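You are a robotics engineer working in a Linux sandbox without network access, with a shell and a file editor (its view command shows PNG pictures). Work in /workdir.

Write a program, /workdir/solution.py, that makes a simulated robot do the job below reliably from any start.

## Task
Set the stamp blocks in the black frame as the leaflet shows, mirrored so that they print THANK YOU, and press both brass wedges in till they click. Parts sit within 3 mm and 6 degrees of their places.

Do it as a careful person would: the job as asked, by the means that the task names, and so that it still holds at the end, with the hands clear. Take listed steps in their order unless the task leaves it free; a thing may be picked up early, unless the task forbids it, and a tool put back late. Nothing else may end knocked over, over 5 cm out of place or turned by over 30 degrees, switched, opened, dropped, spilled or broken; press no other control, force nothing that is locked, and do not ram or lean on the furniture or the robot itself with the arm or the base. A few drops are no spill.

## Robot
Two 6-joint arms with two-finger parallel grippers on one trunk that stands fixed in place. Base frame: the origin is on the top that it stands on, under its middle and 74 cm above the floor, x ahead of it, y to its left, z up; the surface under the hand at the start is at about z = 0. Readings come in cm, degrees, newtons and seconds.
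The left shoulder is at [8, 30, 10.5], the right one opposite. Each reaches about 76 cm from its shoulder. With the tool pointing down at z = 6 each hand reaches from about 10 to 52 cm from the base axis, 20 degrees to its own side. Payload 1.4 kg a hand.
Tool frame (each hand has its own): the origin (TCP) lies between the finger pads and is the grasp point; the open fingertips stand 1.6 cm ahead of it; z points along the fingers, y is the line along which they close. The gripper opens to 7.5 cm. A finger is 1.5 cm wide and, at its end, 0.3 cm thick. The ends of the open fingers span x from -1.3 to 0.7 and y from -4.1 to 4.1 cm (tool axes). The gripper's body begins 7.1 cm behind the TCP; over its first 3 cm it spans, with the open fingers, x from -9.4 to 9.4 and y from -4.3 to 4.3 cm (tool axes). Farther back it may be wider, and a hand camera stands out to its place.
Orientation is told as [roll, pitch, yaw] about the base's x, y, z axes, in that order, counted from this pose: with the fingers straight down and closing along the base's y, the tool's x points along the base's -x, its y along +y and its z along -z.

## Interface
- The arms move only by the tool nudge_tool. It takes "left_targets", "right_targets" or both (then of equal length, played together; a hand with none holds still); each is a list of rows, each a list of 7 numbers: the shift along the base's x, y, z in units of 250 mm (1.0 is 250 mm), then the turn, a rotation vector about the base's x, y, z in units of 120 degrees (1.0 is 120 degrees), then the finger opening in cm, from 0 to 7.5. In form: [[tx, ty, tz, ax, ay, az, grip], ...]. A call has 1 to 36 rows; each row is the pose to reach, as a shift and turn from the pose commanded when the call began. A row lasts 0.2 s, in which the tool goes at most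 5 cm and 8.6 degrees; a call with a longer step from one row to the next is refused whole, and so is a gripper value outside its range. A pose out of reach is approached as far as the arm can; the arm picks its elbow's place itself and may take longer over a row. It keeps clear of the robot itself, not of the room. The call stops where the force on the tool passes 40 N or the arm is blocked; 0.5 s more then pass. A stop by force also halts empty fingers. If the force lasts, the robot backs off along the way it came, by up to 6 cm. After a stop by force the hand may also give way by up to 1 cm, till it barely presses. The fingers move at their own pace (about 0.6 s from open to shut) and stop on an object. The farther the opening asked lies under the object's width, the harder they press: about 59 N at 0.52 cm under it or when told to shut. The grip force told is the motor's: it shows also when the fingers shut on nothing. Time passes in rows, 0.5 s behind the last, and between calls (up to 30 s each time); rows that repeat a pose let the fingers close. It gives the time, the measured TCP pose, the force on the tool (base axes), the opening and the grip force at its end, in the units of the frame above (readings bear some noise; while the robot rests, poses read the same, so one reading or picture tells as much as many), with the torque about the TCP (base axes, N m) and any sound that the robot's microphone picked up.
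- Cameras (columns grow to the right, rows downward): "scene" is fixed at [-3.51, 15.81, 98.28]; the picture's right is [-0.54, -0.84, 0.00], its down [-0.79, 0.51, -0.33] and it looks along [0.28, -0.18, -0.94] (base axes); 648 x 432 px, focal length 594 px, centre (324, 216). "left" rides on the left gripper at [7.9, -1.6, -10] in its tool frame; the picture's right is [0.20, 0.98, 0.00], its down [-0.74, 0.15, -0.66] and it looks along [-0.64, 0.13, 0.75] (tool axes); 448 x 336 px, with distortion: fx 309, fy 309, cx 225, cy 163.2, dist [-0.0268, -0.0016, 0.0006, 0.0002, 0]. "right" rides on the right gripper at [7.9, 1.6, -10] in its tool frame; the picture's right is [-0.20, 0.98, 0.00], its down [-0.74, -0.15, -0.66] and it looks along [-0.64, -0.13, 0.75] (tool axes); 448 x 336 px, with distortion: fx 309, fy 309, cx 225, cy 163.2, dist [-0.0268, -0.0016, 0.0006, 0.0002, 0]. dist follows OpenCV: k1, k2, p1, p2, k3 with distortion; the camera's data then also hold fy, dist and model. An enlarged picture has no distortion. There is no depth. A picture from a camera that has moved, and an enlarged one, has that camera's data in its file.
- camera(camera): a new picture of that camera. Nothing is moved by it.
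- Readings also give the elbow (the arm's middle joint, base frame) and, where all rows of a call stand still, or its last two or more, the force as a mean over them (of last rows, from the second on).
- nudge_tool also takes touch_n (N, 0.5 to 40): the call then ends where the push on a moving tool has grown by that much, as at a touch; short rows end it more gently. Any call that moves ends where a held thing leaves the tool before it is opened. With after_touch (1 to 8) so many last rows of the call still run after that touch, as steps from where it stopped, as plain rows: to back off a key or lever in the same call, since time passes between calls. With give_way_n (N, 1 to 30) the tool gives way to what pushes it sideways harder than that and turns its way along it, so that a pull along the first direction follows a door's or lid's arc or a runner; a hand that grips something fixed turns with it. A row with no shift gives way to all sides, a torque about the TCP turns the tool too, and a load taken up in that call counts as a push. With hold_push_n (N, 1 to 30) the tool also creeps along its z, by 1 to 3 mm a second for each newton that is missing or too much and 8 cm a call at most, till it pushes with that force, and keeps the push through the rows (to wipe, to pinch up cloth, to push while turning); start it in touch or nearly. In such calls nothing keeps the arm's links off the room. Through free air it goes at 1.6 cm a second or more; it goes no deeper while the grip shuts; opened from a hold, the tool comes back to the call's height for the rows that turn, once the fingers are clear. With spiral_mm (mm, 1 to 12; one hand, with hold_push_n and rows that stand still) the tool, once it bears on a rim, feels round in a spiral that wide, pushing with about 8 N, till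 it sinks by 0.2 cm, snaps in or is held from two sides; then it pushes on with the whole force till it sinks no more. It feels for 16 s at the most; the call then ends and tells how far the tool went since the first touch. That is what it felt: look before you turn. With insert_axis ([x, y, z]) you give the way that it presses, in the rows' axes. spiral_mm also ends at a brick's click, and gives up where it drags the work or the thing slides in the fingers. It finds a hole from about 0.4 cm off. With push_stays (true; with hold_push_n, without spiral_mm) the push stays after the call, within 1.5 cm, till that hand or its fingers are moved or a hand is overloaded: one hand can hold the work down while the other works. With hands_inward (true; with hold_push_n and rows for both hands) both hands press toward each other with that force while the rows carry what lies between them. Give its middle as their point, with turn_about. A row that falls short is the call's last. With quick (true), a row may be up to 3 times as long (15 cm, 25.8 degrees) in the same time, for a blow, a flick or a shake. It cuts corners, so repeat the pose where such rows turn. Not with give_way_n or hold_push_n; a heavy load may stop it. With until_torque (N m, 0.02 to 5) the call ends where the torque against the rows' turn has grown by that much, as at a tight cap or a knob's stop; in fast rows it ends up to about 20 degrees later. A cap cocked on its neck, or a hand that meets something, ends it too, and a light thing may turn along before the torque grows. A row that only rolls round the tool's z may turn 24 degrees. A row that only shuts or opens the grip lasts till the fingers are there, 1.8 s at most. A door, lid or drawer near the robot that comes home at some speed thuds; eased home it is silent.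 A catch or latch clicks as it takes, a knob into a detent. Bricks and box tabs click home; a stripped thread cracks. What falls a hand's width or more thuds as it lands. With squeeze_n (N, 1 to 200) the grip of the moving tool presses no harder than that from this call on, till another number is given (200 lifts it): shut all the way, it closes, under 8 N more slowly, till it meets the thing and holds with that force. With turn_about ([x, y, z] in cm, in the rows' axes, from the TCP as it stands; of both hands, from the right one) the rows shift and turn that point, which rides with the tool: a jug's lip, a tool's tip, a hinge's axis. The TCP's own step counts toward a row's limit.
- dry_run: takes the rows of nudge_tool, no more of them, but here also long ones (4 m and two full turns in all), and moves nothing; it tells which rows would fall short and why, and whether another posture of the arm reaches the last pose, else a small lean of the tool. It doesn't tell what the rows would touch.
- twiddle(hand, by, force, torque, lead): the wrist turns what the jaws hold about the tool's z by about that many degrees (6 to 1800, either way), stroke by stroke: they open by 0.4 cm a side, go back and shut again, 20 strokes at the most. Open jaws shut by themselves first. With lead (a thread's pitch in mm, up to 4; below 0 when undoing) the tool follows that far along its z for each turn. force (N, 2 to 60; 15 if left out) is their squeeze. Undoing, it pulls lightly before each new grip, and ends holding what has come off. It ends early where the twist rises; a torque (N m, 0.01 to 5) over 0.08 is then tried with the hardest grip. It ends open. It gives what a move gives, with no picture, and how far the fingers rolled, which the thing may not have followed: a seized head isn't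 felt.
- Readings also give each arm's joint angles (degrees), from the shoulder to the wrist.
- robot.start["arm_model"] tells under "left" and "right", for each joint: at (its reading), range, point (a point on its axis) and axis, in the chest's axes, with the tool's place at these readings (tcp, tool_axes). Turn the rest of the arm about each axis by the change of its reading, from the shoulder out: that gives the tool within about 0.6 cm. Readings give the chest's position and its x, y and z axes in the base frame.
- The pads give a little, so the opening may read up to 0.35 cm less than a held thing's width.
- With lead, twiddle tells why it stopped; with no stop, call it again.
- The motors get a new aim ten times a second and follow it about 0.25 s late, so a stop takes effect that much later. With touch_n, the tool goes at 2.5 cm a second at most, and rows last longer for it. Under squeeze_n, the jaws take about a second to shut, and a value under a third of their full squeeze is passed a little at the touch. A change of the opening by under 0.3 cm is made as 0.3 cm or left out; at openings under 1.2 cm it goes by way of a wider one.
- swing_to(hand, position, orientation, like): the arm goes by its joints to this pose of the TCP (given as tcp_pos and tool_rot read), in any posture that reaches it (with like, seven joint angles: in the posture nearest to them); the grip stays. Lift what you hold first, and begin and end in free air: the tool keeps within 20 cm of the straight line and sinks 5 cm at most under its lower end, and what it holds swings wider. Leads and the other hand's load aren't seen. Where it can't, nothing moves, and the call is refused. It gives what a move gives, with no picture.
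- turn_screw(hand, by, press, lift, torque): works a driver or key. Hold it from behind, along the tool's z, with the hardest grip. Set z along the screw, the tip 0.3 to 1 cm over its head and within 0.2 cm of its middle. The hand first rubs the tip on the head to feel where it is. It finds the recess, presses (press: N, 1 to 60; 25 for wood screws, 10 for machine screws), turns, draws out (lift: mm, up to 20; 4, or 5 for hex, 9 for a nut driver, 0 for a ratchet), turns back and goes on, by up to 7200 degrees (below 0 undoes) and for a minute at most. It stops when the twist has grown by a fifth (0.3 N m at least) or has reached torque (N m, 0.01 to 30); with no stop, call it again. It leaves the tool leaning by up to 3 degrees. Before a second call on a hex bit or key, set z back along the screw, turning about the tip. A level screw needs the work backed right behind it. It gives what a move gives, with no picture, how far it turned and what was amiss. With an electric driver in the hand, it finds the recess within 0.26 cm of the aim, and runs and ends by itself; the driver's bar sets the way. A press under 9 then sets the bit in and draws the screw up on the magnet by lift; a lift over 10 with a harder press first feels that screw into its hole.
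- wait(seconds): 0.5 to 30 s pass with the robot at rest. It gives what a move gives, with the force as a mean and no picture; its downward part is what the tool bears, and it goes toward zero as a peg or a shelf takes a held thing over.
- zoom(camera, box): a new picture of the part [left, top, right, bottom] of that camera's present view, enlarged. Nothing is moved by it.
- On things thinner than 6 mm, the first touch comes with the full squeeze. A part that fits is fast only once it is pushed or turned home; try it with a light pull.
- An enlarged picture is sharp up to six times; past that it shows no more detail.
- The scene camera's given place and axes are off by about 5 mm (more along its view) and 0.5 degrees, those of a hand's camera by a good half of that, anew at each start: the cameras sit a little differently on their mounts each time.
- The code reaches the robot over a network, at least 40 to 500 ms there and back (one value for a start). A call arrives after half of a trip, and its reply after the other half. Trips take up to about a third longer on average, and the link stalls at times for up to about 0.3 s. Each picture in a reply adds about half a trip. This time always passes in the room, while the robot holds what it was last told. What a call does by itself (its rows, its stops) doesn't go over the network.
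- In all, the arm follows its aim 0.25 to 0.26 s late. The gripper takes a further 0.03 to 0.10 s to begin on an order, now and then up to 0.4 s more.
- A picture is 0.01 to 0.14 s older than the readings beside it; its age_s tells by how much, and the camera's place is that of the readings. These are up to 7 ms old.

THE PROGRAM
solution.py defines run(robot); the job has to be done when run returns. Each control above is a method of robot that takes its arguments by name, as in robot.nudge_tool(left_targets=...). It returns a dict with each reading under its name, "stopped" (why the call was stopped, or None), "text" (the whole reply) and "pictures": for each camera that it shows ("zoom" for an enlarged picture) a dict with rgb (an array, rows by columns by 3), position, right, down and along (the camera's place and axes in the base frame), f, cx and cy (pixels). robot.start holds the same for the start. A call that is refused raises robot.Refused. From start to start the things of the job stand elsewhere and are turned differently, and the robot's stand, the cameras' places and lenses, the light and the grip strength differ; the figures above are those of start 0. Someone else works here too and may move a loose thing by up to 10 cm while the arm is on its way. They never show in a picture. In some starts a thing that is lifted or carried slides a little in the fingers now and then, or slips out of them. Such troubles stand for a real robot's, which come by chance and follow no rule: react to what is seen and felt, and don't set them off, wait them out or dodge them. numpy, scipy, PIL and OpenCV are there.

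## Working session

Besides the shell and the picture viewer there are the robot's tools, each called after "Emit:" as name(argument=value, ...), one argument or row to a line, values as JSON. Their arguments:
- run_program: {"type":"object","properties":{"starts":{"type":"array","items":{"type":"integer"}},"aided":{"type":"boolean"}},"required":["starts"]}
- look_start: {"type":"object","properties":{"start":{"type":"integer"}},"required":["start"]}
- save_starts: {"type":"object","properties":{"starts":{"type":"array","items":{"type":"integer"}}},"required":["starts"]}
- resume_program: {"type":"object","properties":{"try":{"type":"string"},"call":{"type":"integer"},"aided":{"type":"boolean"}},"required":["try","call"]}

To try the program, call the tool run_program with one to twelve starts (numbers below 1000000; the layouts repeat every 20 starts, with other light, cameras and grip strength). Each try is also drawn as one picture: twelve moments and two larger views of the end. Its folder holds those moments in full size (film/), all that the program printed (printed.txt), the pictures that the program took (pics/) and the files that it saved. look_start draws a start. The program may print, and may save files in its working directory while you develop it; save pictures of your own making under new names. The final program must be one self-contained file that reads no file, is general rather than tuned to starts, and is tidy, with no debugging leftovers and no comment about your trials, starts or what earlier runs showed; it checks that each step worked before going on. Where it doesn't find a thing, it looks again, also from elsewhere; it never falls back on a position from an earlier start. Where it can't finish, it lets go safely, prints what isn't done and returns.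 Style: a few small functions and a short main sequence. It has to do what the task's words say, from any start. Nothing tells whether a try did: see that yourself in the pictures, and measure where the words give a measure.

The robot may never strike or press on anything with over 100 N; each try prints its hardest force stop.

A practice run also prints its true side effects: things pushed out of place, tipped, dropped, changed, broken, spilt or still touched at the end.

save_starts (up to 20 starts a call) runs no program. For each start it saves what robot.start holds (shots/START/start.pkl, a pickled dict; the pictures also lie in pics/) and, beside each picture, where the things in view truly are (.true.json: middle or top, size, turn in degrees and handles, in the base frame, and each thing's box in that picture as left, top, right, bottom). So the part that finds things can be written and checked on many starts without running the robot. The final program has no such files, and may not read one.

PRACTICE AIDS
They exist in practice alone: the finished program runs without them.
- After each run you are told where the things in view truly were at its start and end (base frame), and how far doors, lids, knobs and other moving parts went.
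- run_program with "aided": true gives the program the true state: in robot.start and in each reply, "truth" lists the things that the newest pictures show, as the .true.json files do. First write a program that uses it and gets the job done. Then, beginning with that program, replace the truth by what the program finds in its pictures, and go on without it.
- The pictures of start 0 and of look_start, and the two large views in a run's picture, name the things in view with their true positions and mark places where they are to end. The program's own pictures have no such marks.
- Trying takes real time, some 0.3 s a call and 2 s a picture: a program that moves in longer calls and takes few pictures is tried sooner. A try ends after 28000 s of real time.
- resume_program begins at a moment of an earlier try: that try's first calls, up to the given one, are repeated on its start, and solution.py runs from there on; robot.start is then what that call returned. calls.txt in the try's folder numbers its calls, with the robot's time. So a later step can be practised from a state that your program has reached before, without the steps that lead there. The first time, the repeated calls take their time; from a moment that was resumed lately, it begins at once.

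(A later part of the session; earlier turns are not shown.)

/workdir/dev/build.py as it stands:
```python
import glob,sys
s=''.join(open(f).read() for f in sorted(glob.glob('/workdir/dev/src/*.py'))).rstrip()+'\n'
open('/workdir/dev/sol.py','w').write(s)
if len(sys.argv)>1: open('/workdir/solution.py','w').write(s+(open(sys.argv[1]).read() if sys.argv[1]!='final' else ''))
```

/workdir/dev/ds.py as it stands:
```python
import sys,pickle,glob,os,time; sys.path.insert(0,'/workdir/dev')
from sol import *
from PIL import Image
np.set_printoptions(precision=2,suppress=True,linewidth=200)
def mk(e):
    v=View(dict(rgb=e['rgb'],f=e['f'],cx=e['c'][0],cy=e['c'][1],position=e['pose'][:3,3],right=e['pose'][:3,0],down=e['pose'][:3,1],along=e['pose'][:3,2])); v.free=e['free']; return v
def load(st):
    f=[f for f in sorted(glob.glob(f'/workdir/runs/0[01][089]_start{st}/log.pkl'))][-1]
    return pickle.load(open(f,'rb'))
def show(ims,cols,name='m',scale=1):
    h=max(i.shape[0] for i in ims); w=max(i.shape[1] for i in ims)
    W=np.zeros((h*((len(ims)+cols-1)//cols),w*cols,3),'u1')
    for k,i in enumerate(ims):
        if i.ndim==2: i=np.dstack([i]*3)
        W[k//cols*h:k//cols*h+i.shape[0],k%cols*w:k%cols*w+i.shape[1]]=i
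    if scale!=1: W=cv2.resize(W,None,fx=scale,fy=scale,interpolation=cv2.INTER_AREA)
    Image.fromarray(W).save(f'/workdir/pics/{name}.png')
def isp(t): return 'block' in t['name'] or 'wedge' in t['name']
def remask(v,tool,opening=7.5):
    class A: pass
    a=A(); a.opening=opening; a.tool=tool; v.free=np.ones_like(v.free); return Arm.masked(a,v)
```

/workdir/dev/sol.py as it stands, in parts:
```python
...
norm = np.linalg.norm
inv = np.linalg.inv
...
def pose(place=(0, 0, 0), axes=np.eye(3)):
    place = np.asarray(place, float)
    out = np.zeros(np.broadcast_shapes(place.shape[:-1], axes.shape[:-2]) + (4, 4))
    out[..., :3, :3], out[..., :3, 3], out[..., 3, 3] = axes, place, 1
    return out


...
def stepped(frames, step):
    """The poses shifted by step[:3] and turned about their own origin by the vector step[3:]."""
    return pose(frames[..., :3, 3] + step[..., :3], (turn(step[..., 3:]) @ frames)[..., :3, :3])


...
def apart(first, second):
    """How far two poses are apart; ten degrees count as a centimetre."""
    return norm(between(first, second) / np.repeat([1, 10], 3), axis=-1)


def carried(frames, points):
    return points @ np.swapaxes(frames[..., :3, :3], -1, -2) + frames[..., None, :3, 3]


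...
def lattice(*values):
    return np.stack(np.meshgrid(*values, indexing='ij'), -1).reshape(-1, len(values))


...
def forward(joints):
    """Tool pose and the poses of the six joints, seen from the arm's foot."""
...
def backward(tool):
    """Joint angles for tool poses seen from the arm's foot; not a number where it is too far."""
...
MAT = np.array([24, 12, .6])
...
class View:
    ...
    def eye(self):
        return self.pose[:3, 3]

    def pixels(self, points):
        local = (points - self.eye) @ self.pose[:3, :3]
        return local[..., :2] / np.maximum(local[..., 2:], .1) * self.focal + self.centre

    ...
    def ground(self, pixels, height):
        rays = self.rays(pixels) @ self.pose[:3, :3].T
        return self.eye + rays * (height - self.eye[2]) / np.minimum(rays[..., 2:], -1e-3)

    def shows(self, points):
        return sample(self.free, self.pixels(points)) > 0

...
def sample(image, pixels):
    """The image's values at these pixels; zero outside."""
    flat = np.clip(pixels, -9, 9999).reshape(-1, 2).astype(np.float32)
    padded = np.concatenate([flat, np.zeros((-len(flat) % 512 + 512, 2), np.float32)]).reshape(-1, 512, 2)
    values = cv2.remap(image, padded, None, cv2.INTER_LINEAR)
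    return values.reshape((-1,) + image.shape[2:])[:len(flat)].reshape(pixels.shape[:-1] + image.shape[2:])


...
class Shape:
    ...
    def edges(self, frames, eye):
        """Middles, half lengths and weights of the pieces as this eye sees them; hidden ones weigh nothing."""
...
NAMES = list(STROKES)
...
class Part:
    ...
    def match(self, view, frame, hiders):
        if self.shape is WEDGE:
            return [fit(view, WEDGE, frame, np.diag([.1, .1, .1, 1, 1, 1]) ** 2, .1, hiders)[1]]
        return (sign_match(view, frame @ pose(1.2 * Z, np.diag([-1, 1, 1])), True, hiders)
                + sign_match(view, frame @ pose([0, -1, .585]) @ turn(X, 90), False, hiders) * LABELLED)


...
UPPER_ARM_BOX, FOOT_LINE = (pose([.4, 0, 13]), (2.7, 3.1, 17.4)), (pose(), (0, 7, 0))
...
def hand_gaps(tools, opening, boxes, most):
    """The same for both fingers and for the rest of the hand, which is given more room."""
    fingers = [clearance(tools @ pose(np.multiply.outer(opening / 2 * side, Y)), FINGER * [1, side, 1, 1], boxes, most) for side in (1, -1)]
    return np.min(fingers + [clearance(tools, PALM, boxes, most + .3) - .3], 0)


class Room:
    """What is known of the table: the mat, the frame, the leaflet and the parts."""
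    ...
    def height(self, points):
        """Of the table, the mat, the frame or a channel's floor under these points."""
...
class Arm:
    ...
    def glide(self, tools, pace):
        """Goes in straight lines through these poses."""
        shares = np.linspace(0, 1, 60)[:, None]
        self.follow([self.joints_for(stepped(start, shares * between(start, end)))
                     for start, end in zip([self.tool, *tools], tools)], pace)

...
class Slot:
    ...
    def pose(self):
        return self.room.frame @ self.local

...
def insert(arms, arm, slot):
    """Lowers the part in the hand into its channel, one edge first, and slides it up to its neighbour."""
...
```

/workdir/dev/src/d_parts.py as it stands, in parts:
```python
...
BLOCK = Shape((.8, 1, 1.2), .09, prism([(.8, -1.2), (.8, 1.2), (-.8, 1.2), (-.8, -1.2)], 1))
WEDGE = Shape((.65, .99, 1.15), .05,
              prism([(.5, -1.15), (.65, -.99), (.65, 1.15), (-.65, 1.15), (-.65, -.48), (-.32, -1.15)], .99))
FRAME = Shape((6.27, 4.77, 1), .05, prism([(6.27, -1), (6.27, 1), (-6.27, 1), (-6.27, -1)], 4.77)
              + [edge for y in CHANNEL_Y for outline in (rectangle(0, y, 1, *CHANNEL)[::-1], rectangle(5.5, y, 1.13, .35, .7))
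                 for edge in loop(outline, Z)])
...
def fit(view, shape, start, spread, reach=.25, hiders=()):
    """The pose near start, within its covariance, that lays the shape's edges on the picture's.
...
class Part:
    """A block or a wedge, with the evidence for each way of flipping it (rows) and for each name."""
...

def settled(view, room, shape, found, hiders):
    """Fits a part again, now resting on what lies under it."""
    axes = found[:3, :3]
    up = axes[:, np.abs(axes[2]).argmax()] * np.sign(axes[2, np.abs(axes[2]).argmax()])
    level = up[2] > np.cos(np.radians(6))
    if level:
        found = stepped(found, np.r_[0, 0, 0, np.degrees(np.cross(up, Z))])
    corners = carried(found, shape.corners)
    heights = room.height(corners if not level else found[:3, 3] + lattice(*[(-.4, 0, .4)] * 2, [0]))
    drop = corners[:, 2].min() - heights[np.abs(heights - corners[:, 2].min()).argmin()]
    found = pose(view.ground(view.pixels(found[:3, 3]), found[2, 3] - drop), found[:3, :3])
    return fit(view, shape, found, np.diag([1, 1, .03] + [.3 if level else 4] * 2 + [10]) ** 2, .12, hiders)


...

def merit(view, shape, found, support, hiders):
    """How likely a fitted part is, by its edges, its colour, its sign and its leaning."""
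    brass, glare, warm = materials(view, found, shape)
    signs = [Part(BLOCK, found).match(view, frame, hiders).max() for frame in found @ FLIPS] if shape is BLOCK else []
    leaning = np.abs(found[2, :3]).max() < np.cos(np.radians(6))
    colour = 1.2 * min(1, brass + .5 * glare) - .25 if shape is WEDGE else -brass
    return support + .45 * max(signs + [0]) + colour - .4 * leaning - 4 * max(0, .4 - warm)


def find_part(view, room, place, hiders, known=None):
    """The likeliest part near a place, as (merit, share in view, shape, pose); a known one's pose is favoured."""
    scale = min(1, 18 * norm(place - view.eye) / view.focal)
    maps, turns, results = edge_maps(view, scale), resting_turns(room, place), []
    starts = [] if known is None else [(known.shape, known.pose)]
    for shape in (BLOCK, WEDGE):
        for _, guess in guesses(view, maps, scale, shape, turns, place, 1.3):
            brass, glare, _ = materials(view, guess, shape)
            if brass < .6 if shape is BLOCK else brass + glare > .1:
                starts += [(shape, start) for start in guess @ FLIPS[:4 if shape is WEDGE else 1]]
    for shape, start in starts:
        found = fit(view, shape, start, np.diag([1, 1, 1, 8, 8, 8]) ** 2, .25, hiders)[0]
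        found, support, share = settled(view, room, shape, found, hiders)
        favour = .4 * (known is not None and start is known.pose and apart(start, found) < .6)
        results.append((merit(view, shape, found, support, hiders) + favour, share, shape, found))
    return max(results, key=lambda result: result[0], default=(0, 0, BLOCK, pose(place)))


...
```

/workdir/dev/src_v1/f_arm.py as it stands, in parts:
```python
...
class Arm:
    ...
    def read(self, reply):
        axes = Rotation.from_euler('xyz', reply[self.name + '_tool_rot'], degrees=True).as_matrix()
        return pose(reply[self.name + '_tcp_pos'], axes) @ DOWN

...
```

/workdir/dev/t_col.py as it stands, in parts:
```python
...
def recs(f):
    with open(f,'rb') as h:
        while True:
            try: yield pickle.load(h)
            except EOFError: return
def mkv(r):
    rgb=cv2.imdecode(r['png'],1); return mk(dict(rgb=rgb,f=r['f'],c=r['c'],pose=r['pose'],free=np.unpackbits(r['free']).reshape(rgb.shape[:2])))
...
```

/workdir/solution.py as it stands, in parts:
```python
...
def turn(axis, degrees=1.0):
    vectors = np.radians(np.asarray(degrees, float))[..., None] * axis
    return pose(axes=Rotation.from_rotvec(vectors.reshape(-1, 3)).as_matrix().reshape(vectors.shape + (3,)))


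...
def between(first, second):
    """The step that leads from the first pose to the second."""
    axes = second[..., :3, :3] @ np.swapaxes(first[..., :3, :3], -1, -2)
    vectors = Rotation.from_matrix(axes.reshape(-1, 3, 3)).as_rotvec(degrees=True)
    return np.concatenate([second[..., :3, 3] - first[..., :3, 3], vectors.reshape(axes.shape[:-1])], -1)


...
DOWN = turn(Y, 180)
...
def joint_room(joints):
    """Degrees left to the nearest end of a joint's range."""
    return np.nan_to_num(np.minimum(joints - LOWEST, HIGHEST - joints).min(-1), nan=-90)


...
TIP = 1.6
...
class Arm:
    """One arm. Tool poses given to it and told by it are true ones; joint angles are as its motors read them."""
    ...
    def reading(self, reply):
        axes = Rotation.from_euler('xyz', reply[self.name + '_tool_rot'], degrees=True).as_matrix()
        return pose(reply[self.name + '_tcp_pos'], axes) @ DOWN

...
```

```bash
cd /workdir/dev; cp -r src src_v2; cat > t_find.py <<'E'
from t_col import *
from multiprocessing import Pool
F=pickle.load(open('finds.pkl','rb'))
def one(r):
    v=mkv(r); room=Room(r['mat']); room.frame=r['frame']; k=None
    if r['known']: k=Part(WEDGE if r['known'][0] else BLOCK,r['known'][1])
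    m,sh,shape,f=find_part(v,room,r['place'],r['hiders'],k)
    ok=m>=.55 and sh>=(.3 if k else .65)
    if r['t'] is None: return (r['st'],r['call'],ok,m,np.nan,np.nan,sh,k is not None),f,shape is WEDGE
    e=norm(f[:3,3]+(0 if shape is WEDGE else .1*f[:3,2])-r['c3']); e=min(e,norm(f[:3,3]-(0 if shape is WEDGE else .1*f[:3,2])-r['c3']))
    t=np.degrees(np.arccos(abs(f[2,2]).clip(0,1))); tt=min(r['t']['tilt'],180-r['t']['tilt'])
    return (r['st'],r['call'],ok,m,e+9*((shape is WEDGE)!=('wedge' in r['t']['name'])),abs(t-tt),sh,k is not None),f,shape is WEDGE
if __name__=='__main__':
    with Pool(2) as p: out=p.map(one,F)
    pickle.dump(out,open('finds_out.pkl','wb')); E=np.array([o[0] for o in out],float); has=~np.isnan(E[:,4]); ok=E[:,2]>0
    print('none there',(~has).sum(),'accepted',(ok&~has).sum(),E[ok&~has][:,[0,1,3]].tolist())
    print('there',has.sum(),'rejected',(has&~ok).sum(),'known rejected',E[has&~ok&(E[:,7]>0)][:,[0,1,3,4,6]].round(2).tolist())
    bad=has&ok&((E[:,4]>.35)|(E[:,5]>8)); print('bad',bad.sum()); print(E[bad][:,[0,1,3,4,5,6,7]]); print('err',np.percentile(E[has&ok,4],[50,90,99]))
E
time OMP_NUM_THREADS=1 OPENBLAS_NUM_THREADS=1 python3 t_find.py
python3 - <<'E'
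import re
p='/workdir/dev/src/d_parts.py'; s=open(p).read()
a=s.index('def settled('); b=s.index('def merit(')
s=s[:a]+'''def unrest(room, shape, frame):
    """How far a part at this pose would be sunk into what is under it, or be off its support."""
    points = carried(frame, lattice(*[(-1, -.5, 0, .5, 1)] * 3) * (shape.half - .15))
    sunk = (room.height(points) - points[:, 2]).max()
    corners = carried(frame, shape.corners)
    feet = corners[corners[:, 2] < corners[:, 2].min() + .15]
    afloat = feet[:, 2].min() - room.height(feet.mean(0) + lattice(*[(-.15, .15)] * 2, [0])).max()
    return max(0, sunk, afloat - .15)


def settled(view, room, shape, found, hiders):
    """Fits a part again, now resting on what lies under it."""
    axes = found[:3, :3]
    up = axes[:, np.abs(axes[2]).argmax()] * np.sign(axes[2, np.abs(axes[2]).argmax()])
    level = up[2] > np.cos(np.radians(6))
    if level:
        found = stepped(found, np.r_[0, 0, 0, np.degrees(np.cross(up, Z))])
    rests = [pose(view.ground(view.pixels(found[:3, 3]), floor + np.abs(found[2, :3]) @ shape.half), found[:3, :3])
             for floor in MAT[2] * np.array([0, 1, 1, 1]) + FRAME.half[2] * np.array([0, 0, 1, 2])]
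    found = min(rests, key=lambda rest: apart(found, rest) + 4 * unrest(room, shape, rest))
    return fit(view, shape, found, np.diag([1, 1, .03] + [.3 if level else 4] * 2 + [10]) ** 2, .12, hiders)


def materials(view, frame, shape):
    """The shares of brass, of glare and of anything warm inside a shape's outline."""
    points = carried(frame, lattice(*[np.linspace(-.75, .75, 5)] * 3) * shape.half)
    red, green, blue = sample(view.shade, view.pixels(points[view.shows(points)])).T
    glare = (green > 5.25) & (red - green < .1)
    return np.sum([2 * green - red - blue > .3, glare, (red - blue > .29) | glare], 1) / max(len(red), 1)


'''+s[b:]
s=s.replace("min(1, brass + .5 * glare)","min(1, brass + .8 * glare)")
s=s.replace("merit(view, shape, found, support, hiders) + favour,","merit(view, shape, found, support, hiders) - unrest(room, shape, found) + favour,")
open(p,'w').write(s)
E
python3 build.py; time OMP_NUM_THREADS=1 OPENBLAS_NUM_THREADS=1 python3 t_find.py
```

```text
none there 144 accepted 11 [[0.0, 66.0, 0.6307384331157657], [1.0, 311.0, 0.807584282078074], [10.0, 60.0, 0.5694950617677424], [10.0, 403.0, 1.4829186423896865], [11.0, 36.0, 0.6795365832199098], [11.0, 59.0, 0.7088853498514635], [12.0, 41.0, 0.5725903310547493], [5.0, 19.0, 0.6785579801425193], [5.0, 229.0, 1.0179015372462796], [6.0, 52.0, 0.8283326030795037], [8.0, 70.0, 0.6237306995062633]]
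there 498 rejected 34 known rejected [[4.0, 641.0, -0.31, 0.07, 1.0], [5.0, 283.0, -0.82, 9.42, 1.0], [5.0, 314.0, -0.78, 9.11, 1.0], [5.0, 391.0, -0.74, 9.11, 1.0], [7.0, 248.0, -0.13, 9.42, 1.0], [7.0, 272.0, -0.79, 0.06, 1.0], [7.0, 284.0, -0.23, 9.43, 1.0], [7.0, 313.0, -0.17, 0.12, 1.0], [7.0, 325.0, 0.09, 9.42, 1.0], [8.0, 260.0, -0.23, 9.5, 1.0]]
bad 12
[[  0.    16.     2.31   1.06   0.02   1.     0.  ]
 [  1.    65.     1.54   0.37   5.58   0.85   0.  ]
 [  1.   299.     1.52   1.96   0.13   1.     1.  ]
 [  1.   310.     1.36   0.73   8.52   0.8    0.  ]
 [  1.   319.     1.64   0.43   0.77   1.     1.  ]
 [ 10.   324.     0.66   0.8   89.97   1.     1.  ]
 [  4.   144.     1.63   0.63  89.99   0.85   0.  ]
 [  4.   389.     1.2    1.48  13.53   1.     0.  ]
 [  7.   138.     2.2    0.66   0.01   1.     1.  ]
 [  8.   266.     1.73   0.37  11.     1.     1.  ]
 [  9.    31.     1.11   0.83  12.12   0.67   0.  ]
 [  9.    60.     1.58   0.69   0.97   0.77   0.  ]]
err [0.06 0.12 0.76]
none there 144 accepted 12 [[0.0, 66.0, 0.6307384331157657], [1.0, 311.0, 0.6048418144061086], [10.0, 60.0, 0.5694950617677424], [10.0, 403.0, 1.010284828016757], [11.0, 36.0, 0.6839726874669172], [11.0, 59.0, 1.0314453498514635], [12.0, 41.0, 0.5725903310547493], [5.0, 19.0, 0.6785579801425193], [5.0, 229.0, 1.0179015372462796], [6.0, 52.0, 0.8283326030795037], [7.0, 316.0, 0.7574358432022015], [8.0, 70.0, 0.6237306995062633]]
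there 498 rejected 22 known rejected []
bad 7
[[  1.    65.     1.54   0.37   5.58   0.85   0.  ]
 [  1.   310.     1.32   0.16  12.57   0.67   0.  ]
 [  1.   319.     1.64   0.43   0.77   1.     1.  ]
 [  4.   389.     0.9    0.25  12.77   0.76   0.  ]
 [  9.    31.     1.11   0.83  12.12   0.67   0.  ]
 [  9.    60.     1.58   0.69   0.97   0.77   0.  ]
 [  9.   149.     0.96   9.3   80.25   1.     1.  ]]
err [0.06 0.12 0.33]
real	1m41.027s
user	3m15.915s
sys	0m0.332s

real	1m43.944s
user	3m23.720s
sys	0m0.447s
```

```bash
cd /workdir/dev; cat > t_find2.py <<'E'
from t_col import *
F=pickle.load(open('finds.pkl','rb')); out=pickle.load(open('finds_out.pkl','rb'))
def draw(v,shape,T,col,im):
    p,h,w=shape.edges(T,v.eye)
    for a,b in zip(v.pixels((p-h*.5)[w>0]),v.pixels((p+h*.5)[w>0])): cv2.line(im,tuple(int(x) for x in a*16),tuple(int(x) for x in b*16),col,1,cv2.LINE_AA,4)
ims=[]
for r,(e,f,w) in zip(F,out):
    if e[2] and (np.isnan(e[4]) or e[4]>.35 or e[5]>8):
        v=mkv(r); im=v.rgb.copy(); draw(v,WEDGE if w else BLOCK,f,(255,0,0),im)
        cv2.putText(im,'%d %d m%.2f e%.2f'%(e[0],e[1],e[3],e[4]),(60,26),0,.8,(255,255,255),2); ims.append(im[:,50:400])
show(ims,7,scale=.57)
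E
OMP_NUM_THREADS=1 python3 t_find2.py
```

```text
(no output)
```

View /workdir/pics/m.png

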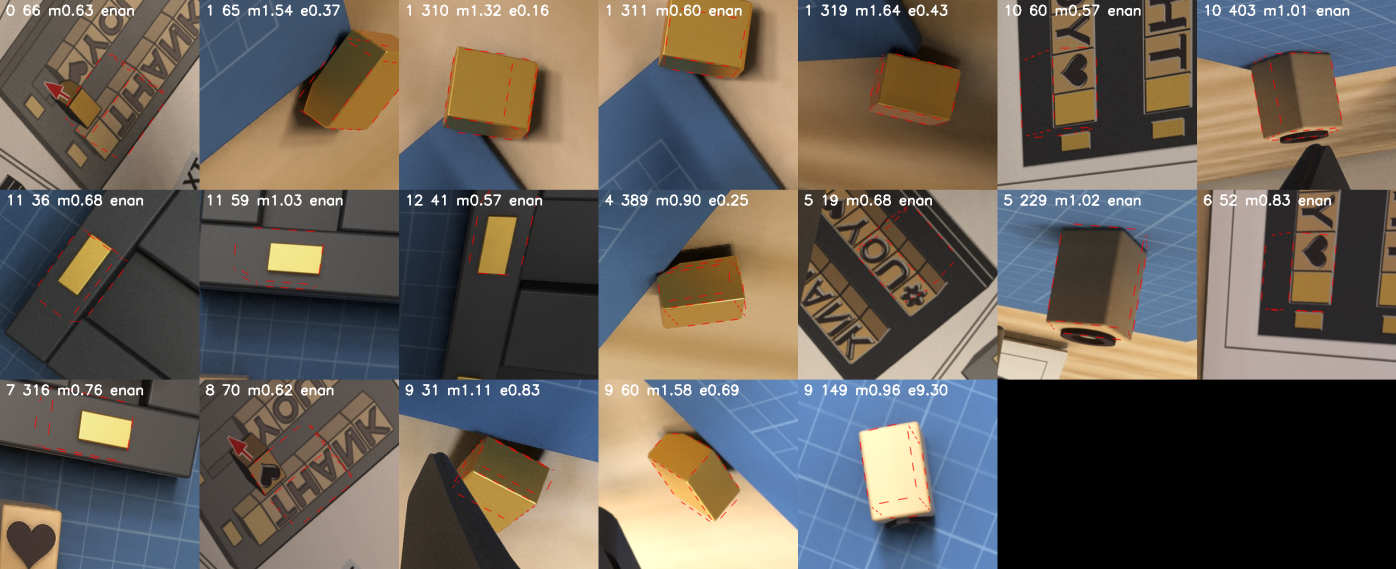

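```bash
cd /workdir/dev; cat x_fric.py | head -40; ls ../runs/013_start0; head -c 1500 ../runs/015_start0/calls.txt; grep -n "hold_push" ../runs/015_start0/calls.txt | head -3 | cut -c1-600
```

```text
import pickle
def run(robot):
    rng = np.random.default_rng(int(robot.start['left_tcp_pos'][2] * 100))
    room = Room(pose([28, 0, .6]))
    arms = [Arm(robot, name, room) for name in ('left', 'right')]
    log = []
    cmd = [a.reading.copy() for a in arms]
    def go(targets, n, rep):
        rows = {}
        paths = []
        for i, a in enumerate(arms):
            step = between(cmd[i], targets[i])
            sh = np.r_[np.sin(np.linspace(0, np.pi / 2, n + 1)[1:]) ** 2, np.ones(rep)]
            st = sh[:, None] * step
            rows[a.name + '_targets'] = np.c_[st / np.repeat([25, 120], 3), np.full(len(st), 7.5)].tolist()
            paths.append(stepped(cmd[i], st))
        r = robot.nudge_tool(**rows)
        for i, a in enumerate(arms):
            cmd[i] = paths[i][-1]; a.note(r)
        log.append(dict(paths=paths, read=[a.reading for a in arms], t=r['time_s'], stopped=r['stopped'], n=n, rep=rep, F=[r[a.name + '_contact_force'] for a in arms], text=r['text']))
        pickle.dump(dict(start=[robot.start[a.name + '_tcp_pos'] for a in arms], feet=[a.foot for a in arms], log=log), open('fric.pkl', 'wb'))
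    for k in range(5):
        base = []
        for a in arms:
            while True:
                T = pose([rng.uniform(22, 38), a.side * rng.uniform(16, 30), rng.uniform(9, 11)]) @ turn(Z, rng.uniform(-50, 30) * a.side) @ turn(Y, rng.uniform(-30, 20)) @ DOWN
                if joint_room(backward(inv(a.foot) @ T)) > 10: break
            base.append(T)
        n = int(max(max(norm(between(c, b)[:3]) / 4, norm(between(c, b)[3:]) / 7) for c, b in zip(cmd, base)) * 1.6) + 2
        go(base, n, 1)
        for j in range(14):
            size = rng.choice([.2, .5, 1, 2])
            rot = rng.choice([0, 0, 4])
            T = []
            for c, b in zip(cmd, base):
                d = rng.normal(size=3) * size * (np.array([0, 0, 1]) if j % 3 == 0 else 1) - .3 * between(b, c)[:3] * (size > .4)
                T.append(stepped(c, np.r_[d.clip(-2.5, 2.5), rng.normal(size=3) * rot - .4 * between(b, c)[3:] * (rot > 0)]))
                T[-1][2, 3] = max(T[-1][2, 3], 7.5)
calls.txt
film
film.png
fric.pkl
pics
printed.txt
solution.py
1 2.7 s nudge_tool
2 5.3 s nudge_tool
3 5.6 s camera
4 9.3 s nudge_tool
5 9.6 s zoom
6 10.3 s zoom
7 11.2 s zoom
8 11.7 s zoom
9 12.5 s zoom
10 13.1 s zoom
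11 17.9 s nudge_tool
12 18.2 s zoom
13 18.9 s zoom
14 19.4 s zoom
15 20.0 s zoom
16 20.6 s zoom
17 24.4 s nudge_tool
18 24.6 s zoom
19 25.3 s zoom
20 26.3 s zoom
21 26.9 s zoom
22 30.6 s nudge_tool
23 30.9 s zoom
24 31.5 s zoom
25 35.4 s nudge_tool
26 35.7 s zoom
27 39.5 s nudge_tool
28 39.8 s zoom
29 40.5 s zoom
30 46.5 s nudge_tool
31 46.8 s zoom
32 47.2 s zoom
33 53.9 s nudge_tool
34 54.2 s zoom
35 54.9 s zoom
36 55.5 s zoom
37 60.1 s nudge_tool
38 60.3 s zoom
39 65.6 s nudge_tool
40 65.9 s zoom
41 70.0 s nudge_tool
42 70.3 s zoom
43 71.0 s zoom
44 71.8 s zoom
45 77.9 s nudge_tool
46 82.3 s nudge_tool
47 82.5 s zoom
48 83.0 s zoom
49 89.3 s nudge_tool
50 89.6 s zoom
51 90.1 s zoom
52 93.9 s nudge_tool
53 94.2 s zoom
54 98.8 s nudge_tool
55 99.0 s zoom
56 106.1 s nudge_tool
57 106.4 s zoom
58 106.9 s zoom
59 112.9 s nudge_tool
60 113.2 s zoom
61 116.8 s nudge_tool
62 117.1 s zoom
63 117.7 s zoom
64 121.3 s nudge_tool
65 121.5 s zoom
66 122.2 s zoom
67 128.8 s nudge_tool
68 129.1 s zoom
69 135.2 s nudge_tool
70 140.6 s nudge_tool
71 140.9 s zoom
72 141.5 s zoom
73 143.1 s nudge_tool
74 144.5 s nudge_tool
75 146.1 s nudge_tool
76 147.2 s nudge_tool
77 148.4 s nudge_tool
78 150.5 s nudge_tool
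79 153.3 s nudge_tool
80 153.7 s zoom
81 154.2 s zoom
82 156.8 s nudge_tool
83 158.1 s nudge_tool
84 159.3 s nudge_tool
85 160.4 s nu
```

```bash
cd /workdir/dev; cat > t_k.py <<'E'
from ds import *
import re
def jac(foot,q):
    tool,links=forward(q); axes=(links[:,:3,:3]@np.array([Z,Y,Y,Y,X,Z])[...,None])[...,0]
    return np.c_[np.cross(axes,tool[:3,3]-links[:,:3,3])/100,axes]
for f in sorted(glob.glob('../runs/013_*/fric.pkl')):
    D=pickle.load(open(f,'rb'))
    for i,name in enumerate(('left','right')):
        dq,tau=[],[]
        for e in D['log']:
            if 'out of reach' in e['text']: break
            foot=D['feet'][i]; qc,q=backward(inv(foot)@np.array([e['paths'][i][-1],e['read'][i]]))
            M=[float(x) for x in re.search(name+r'_moment: \[([^]]*)\]',e['text']).group(1).split(',')]
            dq.append(np.radians(qc-q)); tau.append(-jac(foot,q)@np.r_[e['F'][i],M])
        dq,tau=np.array(dq),np.array(tau)
        if len(dq)>20: print(f[8:-9],name,len(dq),np.array([np.polyfit(dq[:,j],tau[:,j],1)[0] for j in range(6)]).round(0),np.array([np.corrcoef(dq[:,j],tau[:,j])[0,1] for j in range(6)]))
E
python3 t_k.py
```

```text
013_start0 left 80 [ 15.  -5.  74. -12.  -1.   5.] [ 0.33 -0.12  0.63 -0.19 -0.06  0.42]
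013_start0 right 80 [22. -6. 68. -3. -5.  6.] [ 0.45 -0.14  0.66 -0.05 -0.23  0.41]
013_start17 left 80 [ 16.  -8.  56. -14.  -1.   4.] [ 0.4  -0.27  0.61 -0.27 -0.07  0.39]
013_start17 right 80 [ 10.  -9.  51. -10.  -4.   5.] [ 0.28 -0.23  0.56 -0.22 -0.2   0.52]
013_start3 left 80 [ 16. -13.  68. -17.   0.   4.] [ 0.34 -0.33  0.65 -0.32  0.    0.47]
013_start3 right 80 [ 10.  -3.  53. -12.  -4.   5.] [ 0.27 -0.09  0.5  -0.27 -0.25  0.42]
013_start8 left 80 [ 27.  -8.  69. -13. -10.   9.] [ 0.51 -0.17  0.69 -0.25 -0.45  0.57]
013_start8 right 80 [ 15. -10.  57. -15.   2.   4.] [ 0.26 -0.31  0.54 -0.3   0.12  0.37]
```

```bash
cd /workdir/dev; cat > x_stiff.py <<'E'


import pickle
def run(robot):
    rng = np.random.default_rng(int(robot.start['left_tcp_pos'][2] * 100))
    room = Room(pose([28, 0, .6]))
    arms = [Arm(robot, name, room) for name in ('left', 'right')]
    log = []
    cmd = [a.command.copy() for a in arms]
    def go(targets, tag):
        n = int(max(max(norm(between(c, b)[:3]) / 3, norm(between(c, b)[3:]) / 6) for c, b in zip(cmd, targets)) * 1.6) + 2
        rows = {}
        for i, a in enumerate(arms):
            st = np.r_[np.sin(np.linspace(0, np.pi / 2, n + 1)[1:]) ** 2, 1, 1][:, None] * between(cmd[i], targets[i])
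            rows[a.name + '_targets'] = np.c_[st / np.repeat([25, 120], 3), np.zeros(len(st))].tolist()
        r = robot.nudge_tool(**rows)
        for i, a in enumerate(arms):
            cmd[i] = a.reading(r) if r['stopped'] else targets[i]
        log.append(dict(tag=tag, cmd=list(cmd), read=[a.reading(r) for a in arms], stopped=r['stopped'], W=[np.r_[r[a.name + '_contact_force'], r[a.name + '_moment']] for a in arms], text=r['text']))
        pickle.dump(dict(feet=[a.foot for a in arms], log=log), open('stiff.pkl', 'wb'))
    for k in range(3):
        base = []
        for a in arms:
            while True:
                T = pose([rng.uniform(20, 42), a.side * rng.uniform(32, 38), 0]) @ turn(Z, rng.uniform(-70, 70)) @ turn(Y, rng.uniform(-25, 20)) @ DOWN @ pose([0, 0, -TIP])
                if joint_room(backward(inv(a.foot) @ T)) > 10: break
            base.append(T)
        go([pose(7 * Z) @ b for b in base], 'air')
        go([pose(1.5 * Z) @ b for b in base], 'air')
        go([pose(-1 * Z) @ b for b in base], 'touch')
        for j in range(9):
            go([stepped(b, np.r_[rng.normal(size=2) * .4, -rng.uniform(1.5, 3), rng.normal(size=3) * 2]) for b in base], 'push')
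        go([pose(7 * Z) @ b for b in base], 'air')
E
python3 build.py dev/x_stiff.py 2>&1 || (cd ..; python3 dev/build.py dev/x_stiff.py); tail -5 ../solution.py
```

```text
Traceback (most recent call last):
  File "/workdir/dev/build.py", line 4, in <module>
    if len(sys.argv)>1: open('/workdir/solution.py','w').write(s+(open(sys.argv[1]).read() if sys.argv[1]!='final' else ''))
                                                                  ~~~~^^^^^^^^^^^^^
FileNotFoundError: [Errno 2] No such file or directory: 'dev/x_stiff.py'
        go([pose(1.5 * Z) @ b for b in base], 'air')
        go([pose(-1 * Z) @ b for b in base], 'touch')
        for j in range(9):
            go([stepped(b, np.r_[rng.normal(size=2) * .4, -rng.uniform(1.5, 3), rng.normal(size=3) * 2]) for b in base], 'push')
        go([pose(7 * Z) @ b for b in base], 'air')
```

Emit:
run_program(
  starts=[0,4,9],
)

```text
start 0: the program ran to its end; ended at 80 s after 39 calls; force stops 3, the hardest at 47 N; side effects: none; picture: runs/016_start0/film.png
truly, at the start (base frame, cm): letter block middle [36.7, -5.6, 1.9], turned -54.0 degrees; letter block middle [34.1, 2.4, 1.9], turned -87.0 degrees; letter block middle [43.3, -20.1, 1.3], turned 151.0 degrees; letter block middle [18.1, -0.9, 1.9], turned 25.0 degrees; letter block middle [21.8, 18.0, 1.9], turned -170.0 degrees; flower block middle [27.5, -24.1, 1.9], turned 175.0 degrees; letter block middle [33.0, 9.8, 1.9], turned 106.0 degrees; letter block middle [34.0, -23.9, 1.9], turned -107.0 degrees; letter block middle [18.5, 4.7, 1.9], turned 103.0 degrees; heart block middle [12.7, -16.4, 0.8], turned -3.0 degrees; brass wedge middle [18.1, 13.7, 1.3], turned 66.0 degrees; brass wedge middle [28.5,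 22.5, 1.3], turned 24.0 degrees; leaflet middle [55.8, 7.2, 13.3], turned -97.0 degrees; craft mat middle [27.5, -1.0, 0.3], turned -90.0 degrees; stamp frame middle [26.0, -1.0, 1.7], turned -90.0 degrees
truly, at the end (base frame, cm): letter block middle [36.7, -5.6, 1.9], turned -54.0 degrees; letter block middle [34.1, 2.4, 1.9], turned -87.0 degrees; letter block middle [43.3, -20.1, 1.3], turned 151.0 degrees; letter block middle [18.1, -0.9, 1.9], turned 25.0 degrees; letter block middle [21.8, 18.0, 1.9], turned -170.0 degrees; flower block middle [27.5, -24.1, 1.9], turned 175.0 degrees; letter block middle [33.0, 9.8, 1.9], turned 106.0 degrees; letter block middle [34.0, -23.9, 1.9], turned -107.0 degrees; letter block middle [18.5, 4.7, 1.9], turned 103.0 degrees; heart block middle [12.7, -16.4, 0.8], turned -3.0 degrees; brass wedge middle [18.1, 13.7, 1.3], turned 66.0 degrees; brass wedge middle [28.5, 22.5, 1.3], turned 24.0 degrees; stamp frame middle [26.0, -1.0, 1.7], turned -90.0 degrees; craft mat middle [27.5, -1.0, 0.3], turned -90.0 degrees; leaflet middle [55.8, 7.2, 13.3], turned -97.0 degrees

start 4: the program ran to its end; ended at 75 s after 39 calls; force stops 0; side effects: none; picture: runs/016_start4/film.png
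truly, at the start (base frame, cm): letter block middle [41.2, -13.1, 1.9], turned 42.0 degrees; letter block middle [47.2, -13.0, 1.0], turned 80.0 degrees; letter block middle [42.5, 8.7, 1.9], turned 45.0 degrees; letter block middle [27.1, 10.9, 1.9], turned 62.0 degrees; letter block middle [23.4, -2.5, 1.9], turned -93.0 degrees; flower block middle [25.9, 4.1, 1.9], turned -41.0 degrees; letter block middle [47.9, 4.0, 1.3], turned -53.0 degrees; letter block middle [26.4, -20.5, 1.9], turned -141.0 degrees; letter block middle [40.2, -32.2, 1.0], turned 168.0 degrees; heart block middle [32.9, 4.9, 1.9], turned -153.0 degrees; brass wedge middle [21.9, 8.3, 1.3], turned -13.0 degrees; brass wedge middle [39.4, 19.2, 0.9], turned 30.0 degrees; stamp frame middle [31.0, -6.0, 1.7], turned -90.0 degrees; craft mat middle [32.5, -6.0, 0.3], turned -90.0 degrees; leaflet middle [63.7, -1.9, 13.3], turned -88.0 degrees
truly, at the end (base frame, cm): letter block middle [41.2, -13.1, 1.9], turned 42.0 degrees; letter block middle [47.2, -13.0, 1.0], turned 80.0 degrees; letter block middle [42.5, 8.7, 1.9], turned 45.0 degrees; letter block middle [27.1, 10.9, 1.9], turned 62.0 degrees; letter block middle [23.4, -2.5, 1.9], turned -93.0 degrees; flower block middle [25.9, 4.1, 1.9], turned -41.0 degrees; letter block middle [47.9, 4.0, 1.3], turned -53.0 degrees; letter block middle [26.4, -20.5, 1.9], turned -141.0 degrees; letter block middle [40.2, -32.2, 1.0], turned 168.0 degrees; heart block middle [32.9, 4.9, 1.9], turned -153.0 degrees; brass wedge middle [21.9, 8.3, 1.3], turned -13.0 degrees; brass wedge middle [39.4, 19.2, 0.9], turned 30.0 degrees; stamp frame middle [31.0, -6.0, 1.7], turned -90.0 degrees; craft mat middle [32.5, -6.0, 0.3], turned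 -90.0 degrees

start 9: the program ran to its end; ended at 77 s after 39 calls; force stops 0; side effects: none; picture: runs/016_start9/film.png
truly, at the start (base frame, cm): letter block middle [45.4, 22.3, 1.3], turned -3.0 degrees; letter block middle [38.7, -0.3, 1.9], turned -179.0 degrees; letter block middle [46.1, -4.5, 1.0], turned 111.0 degrees; letter block middle [25.3, 13.3, 1.9], turned 171.0 degrees; letter block middle [21.3, 25.2, 1.9], turned 76.0 degrees; flower block middle [36.7, -18.8, 1.9], turned -52.0 degrees; letter block middle [41.8, 3.7, 1.9], turned -57.0 degrees; letter block middle [30.2, 16.5, 1.9], turned 62.0 degrees; letter block middle [26.3, -11.1, 1.9], turned -30.0 degrees; brass wedge middle [23.4, 2.6, 1.3], turned 109.0 degrees; brass wedge middle [26.7, 29.4, 0.8], turned 74.0 degrees; craft mat middle [32.5, 4.0, 0.3], turned -90.0 degrees; stamp frame middle [31.0, 4.0, 1.7], turned -90.0 degrees; leaflet middle [61.5, -2.8, 13.3], turned -99.0 degrees
truly, at the end (base frame, cm): letter block middle [45.4, 22.3, 1.3], turned -3.0 degrees; letter block middle [38.7, -0.3, 1.9], turned -179.0 degrees; letter block middle [46.1, -4.5, 1.0], turned 111.0 degrees; letter block middle [25.3, 13.3, 1.9], turned 171.0 degrees; letter block middle [21.3, 25.2, 1.9], turned 76.0 degrees; flower block middle [36.7, -18.8, 1.9], turned -52.0 degrees; letter block middle [41.8, 3.7, 1.9], turned -57.0 degrees; letter block middle [30.2, 16.5, 1.9], turned 62.0 degrees; letter block middle [26.3, -11.1, 1.9], turned -30.0 degrees; heart block middle [32.7, -17.8, 1.9], turned -153.0 degrees; brass wedge middle [23.4, 2.6, 1.3], turned 109.0 degrees; brass wedge middle [26.7, 29.4, 0.8], turned 74.0 degrees; stamp frame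 middle [31.0, 4.0, 1.7], turned -90.0 degrees; craft mat middle [32.5, 4.0, 0.3], turned -90.0 degrees
```

```bash
cd /workdir/dev; cat > t_k.py <<'E'
from ds import *
def jac(q):
    tool,links=forward(q); axes=(links[:,:3,:3]@np.array([Z,Y,Y,Y,X,Z])[...,None])[...,0]
    return np.c_[np.cross(axes,tool[:3,3]-links[:,:3,3])/100,axes]
for f in sorted(glob.glob('../runs/016_*/stiff.pkl')):
    D=pickle.load(open(f,'rb'))
    for i,name in enumerate(('left','right')):
        dq,tau=[],[]
        for e in D['log']:
            if e['stopped'] or 'out of reach' in e['text']: break
            foot=D['feet'][i]; qc,q=backward(inv(foot)@np.array([e['cmd'][i],e['read'][i]]))
            dq.append(np.radians(qc-q)); tau.append(-jac(q)@e['W'][i])
        dq,tau=np.array(dq),np.array(tau)
        if len(dq)>5: print(f[8:-10],name,len(dq),np.array([np.polyfit(dq[:,j],tau[:,j],1)[0] for j in range(6)]).round(0),np.array([np.corrcoef(dq[:,j],tau[:,j])[0,1] for j in range(6)]),np.degrees(dq).std(0))
D=pickle.load(open('../runs/016_start4/stiff.pkl','rb'))
for e in D['log'][:14]: print(e['tag'],between(e['cmd'][0],e['read'][0]),e['W'][0],e['read'][0][:3,3])
E
python3 t_k.py
```

```text
016_start0 left 29 [43. 74. 76. 10.  6.  8.] [0.78 0.97 0.98 0.83 0.36 0.89] [0.4  1.53 1.45 2.82 0.64 0.89]
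016_start0 right 29 [62. 65. 80. 12.  8.  9.] [0.81 0.95 0.94 0.75 0.71 0.88] [0.31 1.52 0.99 1.96 0.96 0.5 ]
016_start4 left 39 [65. 73. 79.  8. 11.  5.] [0.91 0.92 0.98 0.68 0.81 0.59] [0.43 1.19 1.1  2.28 1.2  0.48]
016_start4 right 39 [70. 66. 78. 10. 10.  7.] [0.89 0.96 0.97 0.82 0.7  0.8 ] [0.37 1.25 1.09 2.16 0.7  0.57]
016_start9 left 39 [38. 74. 78.  9.  9.  6.] [0.68 0.95 0.98 0.83 0.67 0.66] [0.28 1.26 1.26 2.62 0.81 0.55]
016_start9 right 39 [58. 69. 76.  8.  9.  4.] [0.92 0.96 0.97 0.73 0.7  0.59] [0.46 1.24 1.1  2.07 0.84 0.57]
air [ 0.01 -0.01  0.1   0.28 -0.29 -0.69] [-0.7   0.   -0.3   0.05 -0.01 -0.03] [39.85 32.71  8.64]
air [ 0.04  0.03  0.29  0.35 -0.36 -0.59] [-0.2  -0.2   1.2   0.04 -0.01 -0.02] [39.88 32.75  3.33]
touch [ 0.09  0.05  1.15  0.21 -0.36 -0.57] [ 2.8   0.6   6.6   0.09  0.01 -0.03] [39.93 32.77  1.69]
push [ 0.03 -0.04  2.54 -0.46 -0.86 -0.25] [ 2.3   1.3  12.9   0.09  0.01 -0.07] [39.95 32.69  1.58]
push [ 0.31  0.66  1.8   0.56 -1.76  0.81] [-2.    3.2   7.7  -0.01 -0.1   0.1 ] [39.9  32.57  1.63]
push [ 0.33  0.14  2.83  0.07 -2.37  0.77] [-1.8   0.9  11.3   0.13 -0.14 -0.01] [39.97 32.72  1.55]
push [ 0.32 -0.4   1.71 -1.71 -1.86  0.44] [-1.9  -0.2   7.   -0.08 -0.14  0.01] [39.88 32.71  1.66]
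push [ 0.05 -0.91  2.68 -3.14 -1.14  0.41] [-1.9  -0.4  10.1  -0.04 -0.09 -0.01] [40.03 32.8   1.6 ]
push [ 0.22 -0.21  2.19 -1.06 -0.93  0.78] [ 3.3   0.4  10.    0.05  0.03  0.  ] [39.98 32.69  1.57]
push [ 0.42  0.    2.02 -1.21 -1.64  0.43] [3.7  1.3  9.9  0.   0.   0.01] [39.93 32.54  1.59]
push [ 0.64 -0.31  2.49 -1.03 -2.31  0.6 ] [ 4.    1.   12.3   0.1  -0.09  0.01] [39.88 32.78  1.55]
push [-0.35 -0.15  1.74 -1.55 -0.16  0.31] [-2.6   0.3   7.2  -0.01 -0.07  0.03] [39.98 32.72  1.6 ]
air [ 0.08  0.   -0.3  -0.35  0.22  0.43] [-0.5   0.4  -0.8  -0.06 -0.03  0.  ] [39.92 32.72  8.24]
air [-0.01 -0.06 -0.13 -0.02  0.25  0.78] [ 0.   -0.7   0.4   0.01  0.    0.01] [34.73 34.51  8.42]
```

```bash
cd /workdir/dev
cat t_dry4.py | head -30; python3 - <<'E'
import sys; sys.path.insert(0,'/workdir/dev')
from ds import *
D=pickle.load(open('dry.pkl','rb')); print(type(D),[np.shape(x) for x in D])
ok,bad=D[0],D[1]
def own(j):
    tools,links=forward(j)
    return np.minimum(hand_gaps(inv(links[..., 1, :, :]) @ tools, 4., [UPPER_ARM_BOX], 3), hand_gaps(tools, 4., [FOOT_LINE], 9) - 6), pose([6,30,0])@tools
for name,j in (('ok',ok),('bad',bad)):
    j=np.array(j)[:,:6]; o,T=own(j); g=hand_gaps(T,4.,[(pose(), (3.8, 5, 90)), (pose(), (6, 6, 3)),(pose([6,-30,0]),(6,8.5,20))],9)
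    m=(o>1)&(g>2.5); print(name,m.sum(),np.histogram(j[m,0],[-140,-100,-90,-87,-84,-81,-78,-75,-70,-60,0,140])[0])
    far=norm(T[:,:2,3]-[6,30],axis=1)>30; print('  far',np.histogram(j[m&far,0],[-140,-100,-90,-87,-84,-81,-78,-75,-70,-60,0,140])[0])
E
```

```text
from ds import *
ok,bad=pickle.load(open('dry.pkl','rb'))
class R: start=pickle.load(open('/workdir/shots/0/start.pkl','rb'))
room=Room(pose([28,0,.6])@turn(Z,-90)); a=Arm(R,'left',room); a.calibration.state*=0
B=room.boxes(a)[3:7]
gb,ob=a.gaps(bad,7.5,B,3); go,oo=a.gaps(ok,7.5,B,3)
m=gb>.1; print((~m).sum(),np.percentile(ob[m],[5,25,50,75,90,95,100]), [(t,(oo<t).sum()) for t in (-1,-.5,0,1,2)],(go<0).sum())
print(np.c_[bad,gb,ob][m&(ob>1.5)])
<class 'tuple'> [(11904, 6), (160, 6)]
ok 10993 [   1    7    3    6   11   40   86  215  725 8338 1561]
  far [   0    0    0    1    6   26   51  135  455 2441    6]
bad 33 [ 1  0  1  0  1  1  2  0  7 14  6]
  far [0 0 0 0 0 0 0 0 0 0 0]
```

```bash
cd /workdir; grep -B12 -E "check .*err \[ ?0.06 +0.63" runs/015_start8/dbg.txt | sed 's/see_load \[[^]]*\]/see_load/' | tr -s ' ' | cut -c1-150; cd dev; cat > t_chk.py <<'E'
from t_col import *
C=[]
for f in sorted(glob.glob('/workdir/runs/015_*/views.pkl')):
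    st=int(f.split('start')[1].split('/')[0])
    C+=[dict(r,st=st) for r in recs(f) if r['kind']=='check']
pickle.dump(C,open('checks.pkl','wb'))
ims=[]
for r in C[::6]+[r for r in C if r['st']==8 and r['name']=='T']:
    im=cv2.imread('/workdir/runs/015_start%d/d%04d_check.jpg'%(r['st'],r['call']))[...,::-1]; ims.append(im[:,50:400])
show(ims[-12:],6,scale=.66); print(len(C))
E
python3 t_chk.py
```

```text
 220 425 TROUBLE in insert the part did not go into the channel
 220 425 place slot
 220 425 insert right lean 3
 223 428 frame sup 4.21 sh 0.68 [-0. 0.04 -0.05] err [0. 0.03 0. ] yaw -90/-90.0 tilt 0/0
 224 428 see_load change [ 0. -0.02 0.01 0.03 -2.46 -0.03] err [-0.02 -0.04 -0.1 ] yaw -90/-90.0 tilt 2/12
 225 431 at [ 0.53 0.14 2.93 7.12 -0.02 -0.36] F [-0.9 0.9 0.4] 8 
 226 433 at [0.48 0.06 1.27 6.69 0.03 0.16] F [-0.9 0.3 0.7] 3 
 227 434 at [ 0.57 0.18 1.34 7.07 -0.26 -0.17] F [ 1.5 -1.4 -0.4] 2 
 228 435 at [ 0.48 0.21 1.4 6.87 0.11 -0.16] F [ 0.7 -0.7 -0.2] 2 
 229 441 at [ 0.47 0.01 0.02 0.13 -0.01 -0.05] F [ 1.5 -1.6 -1. ] 26 
 230 443 at [ 0.15 0.02 -0.03 0.03 -0.11 0.05] F [-0.2 -1.6 0.3] 8 
 231 444 tip [ 0.36 -0.05 0.48] F [-1.6 1.4 -0.5] 1 
 233 446 check sup 0.23 sh 0.62 miss 0.17 [-0.07 -0.05 0.03 0.04 1.11 0.84] T [27.41 -3.22 2.8 ] up[0. 0. 1.] ev[ 2.16 -1.61 0. 0. ] TRUE err [0.06 0.
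61
```

View /workdir/pics/m.png

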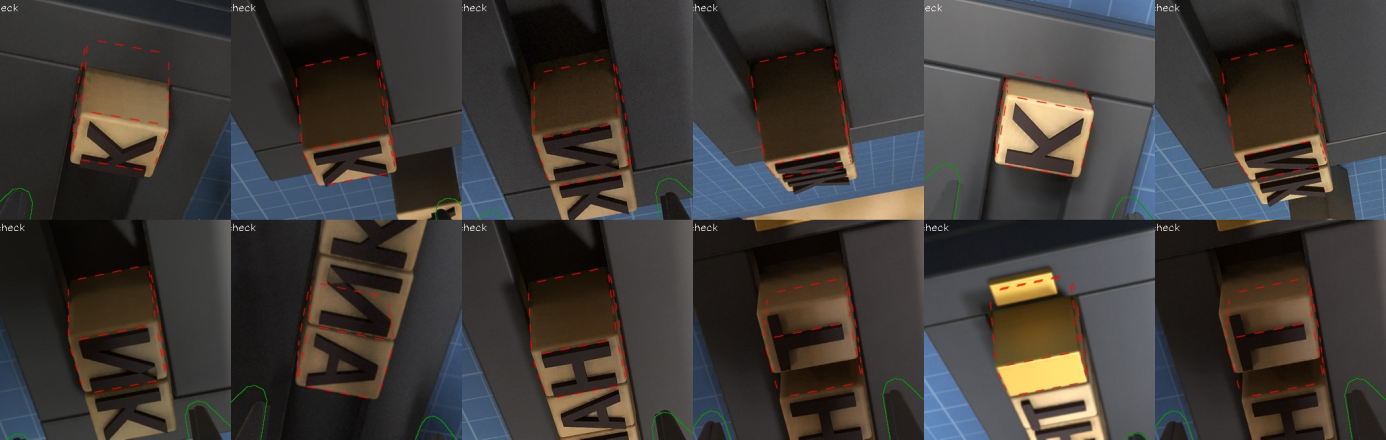

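```bash
cd /workdir/dev; cat > t_chk2.py <<'E'
from t_col import *
C=pickle.load(open('checks.pkl','rb'))
def rate(v,r,E,shifts):
    shape=WEDGE if r['wedge'] else BLOCK; out=[]
    for s in shifts:
        f,sup,sh=fit(v,shape,pose(s*r['x'])@E,np.diag([.12,.12,.05,1.5,1.5,1.5])**2,.2,r['hiders'])
        g=0 if r['wedge'] else Part(BLOCK,f).match(v,f,r['hiders'])[NAMES.index(r['name'])]
        br=materials(v,f@pose(.7*Z),shape)
        out.append((sup+.45*g,sup,g,(f[:3,3]-E[:3,3])@r['x'],br[0]+br[1]))
    return max(out)
R=[]
for r in C:
    v=mkv(r); r['x']=r['hiders'][0][0][:3,0]; E=r['expect']
    T=[t for t in r['truth'] if isp(t)]; P=carried(r['W'],np.array([t['centre'] for t in T],float)); i=norm(P-E[:3,3],axis=1).argmin()
    a=rate(v,r,E,(0,.3,.6,.9)); b=rate(v,r,pose(-.55*r['x'])@E,(0,.3,.6,.9)); c=rate(v,r,pose(-1*Z)@E,(0,))
    R.append((r['st'],r['wedge'],(P[i]-E[:3,3])@r['x'],*a,b[3],c[0],carried(inv(E),v.eye[None])[0,2]/norm(v.eye-E[:3,3])))
R=np.array(R); print('st wedge true merit sup glyph along brass along(.55 fake) merit(low fake) steep')
print(R[np.argsort(R[:,3])[:16]]); print(np.percentile(R[:,6]-R[:,2],[0,10,50,90,100]),np.percentile(R[:,8]-R[:,2]-.55,[0,5,10,50,90,100]),np.percentile(R[:,9],[0,50,90,100]))
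E
OMP_NUM_THREADS=1 python3 t_chk2.py
```

```text
st wedge true merit sup glyph along brass along(.55 fake) merit(low fake) steep
[[10.    0.    0.06  0.33  0.32  0.03 -0.04  0.    0.54 -0.96  0.47]
 [ 0.    1.    0.21  0.39  0.39  0.   -0.06  0.8   0.06 -0.33  0.3 ]
 [ 8.    0.    0.12  0.41  0.1   0.68 -0.03  0.    0.53  0.43  0.87]
 [ 4.    1.    0.13  0.5   0.5   0.    0.19  0.98  0.74  0.37  0.97]
 [11.    0.   -0.15  0.51  0.3   0.45  0.01  0.01  0.6  -0.64  0.32]
 [ 9.    1.    0.01  0.53  0.53  0.    0.01  0.94  0.33 -0.4   0.6 ]
 [10.    1.    0.03  0.54  0.54  0.   -0.05  0.77  0.53 -0.41  0.33]
 [ 9.    0.   -0.25  0.55  0.1   1.    0.    0.    0.25 -0.43  0.71]
 [11.    1.    0.06  0.62  0.62  0.   -0.07  0.8   0.52 -0.32  0.31]
 [ 9.    0.   -0.13  0.68  0.04  1.43  0.06  0.    0.62 -0.45  0.71]
 [ 4.    0.    0.08  0.69  0.08  1.36  0.25  0.01  0.83 -0.5   0.48]
 [12.    0.   -0.    0.69  0.28  0.92 -0.04  0.    0.55 -0.77  0.42]
 [11.    0.   -0.14  0.73  0.24  1.08  0.1   0.    0.34 -0.31  0.73]
 [ 7.    0.    0.01  0.75  0.11  1.42  0.09  0.    0.65 -0.31  0.73]
 [ 3.    0.   -0.01  0.82  0.04  1.74  0.01  0.    0.67 -0.34  0.72]
 [10.    0.   -0.01  0.83  0.23  1.33 -0.    0.    0.56 -0.33  0.74]]
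[-0.27 -0.1   0.02  0.16  0.26] [-0.7  -0.15 -0.12  0.02  0.18  0.23] [-1.25 -0.53  0.37  1.04]
```

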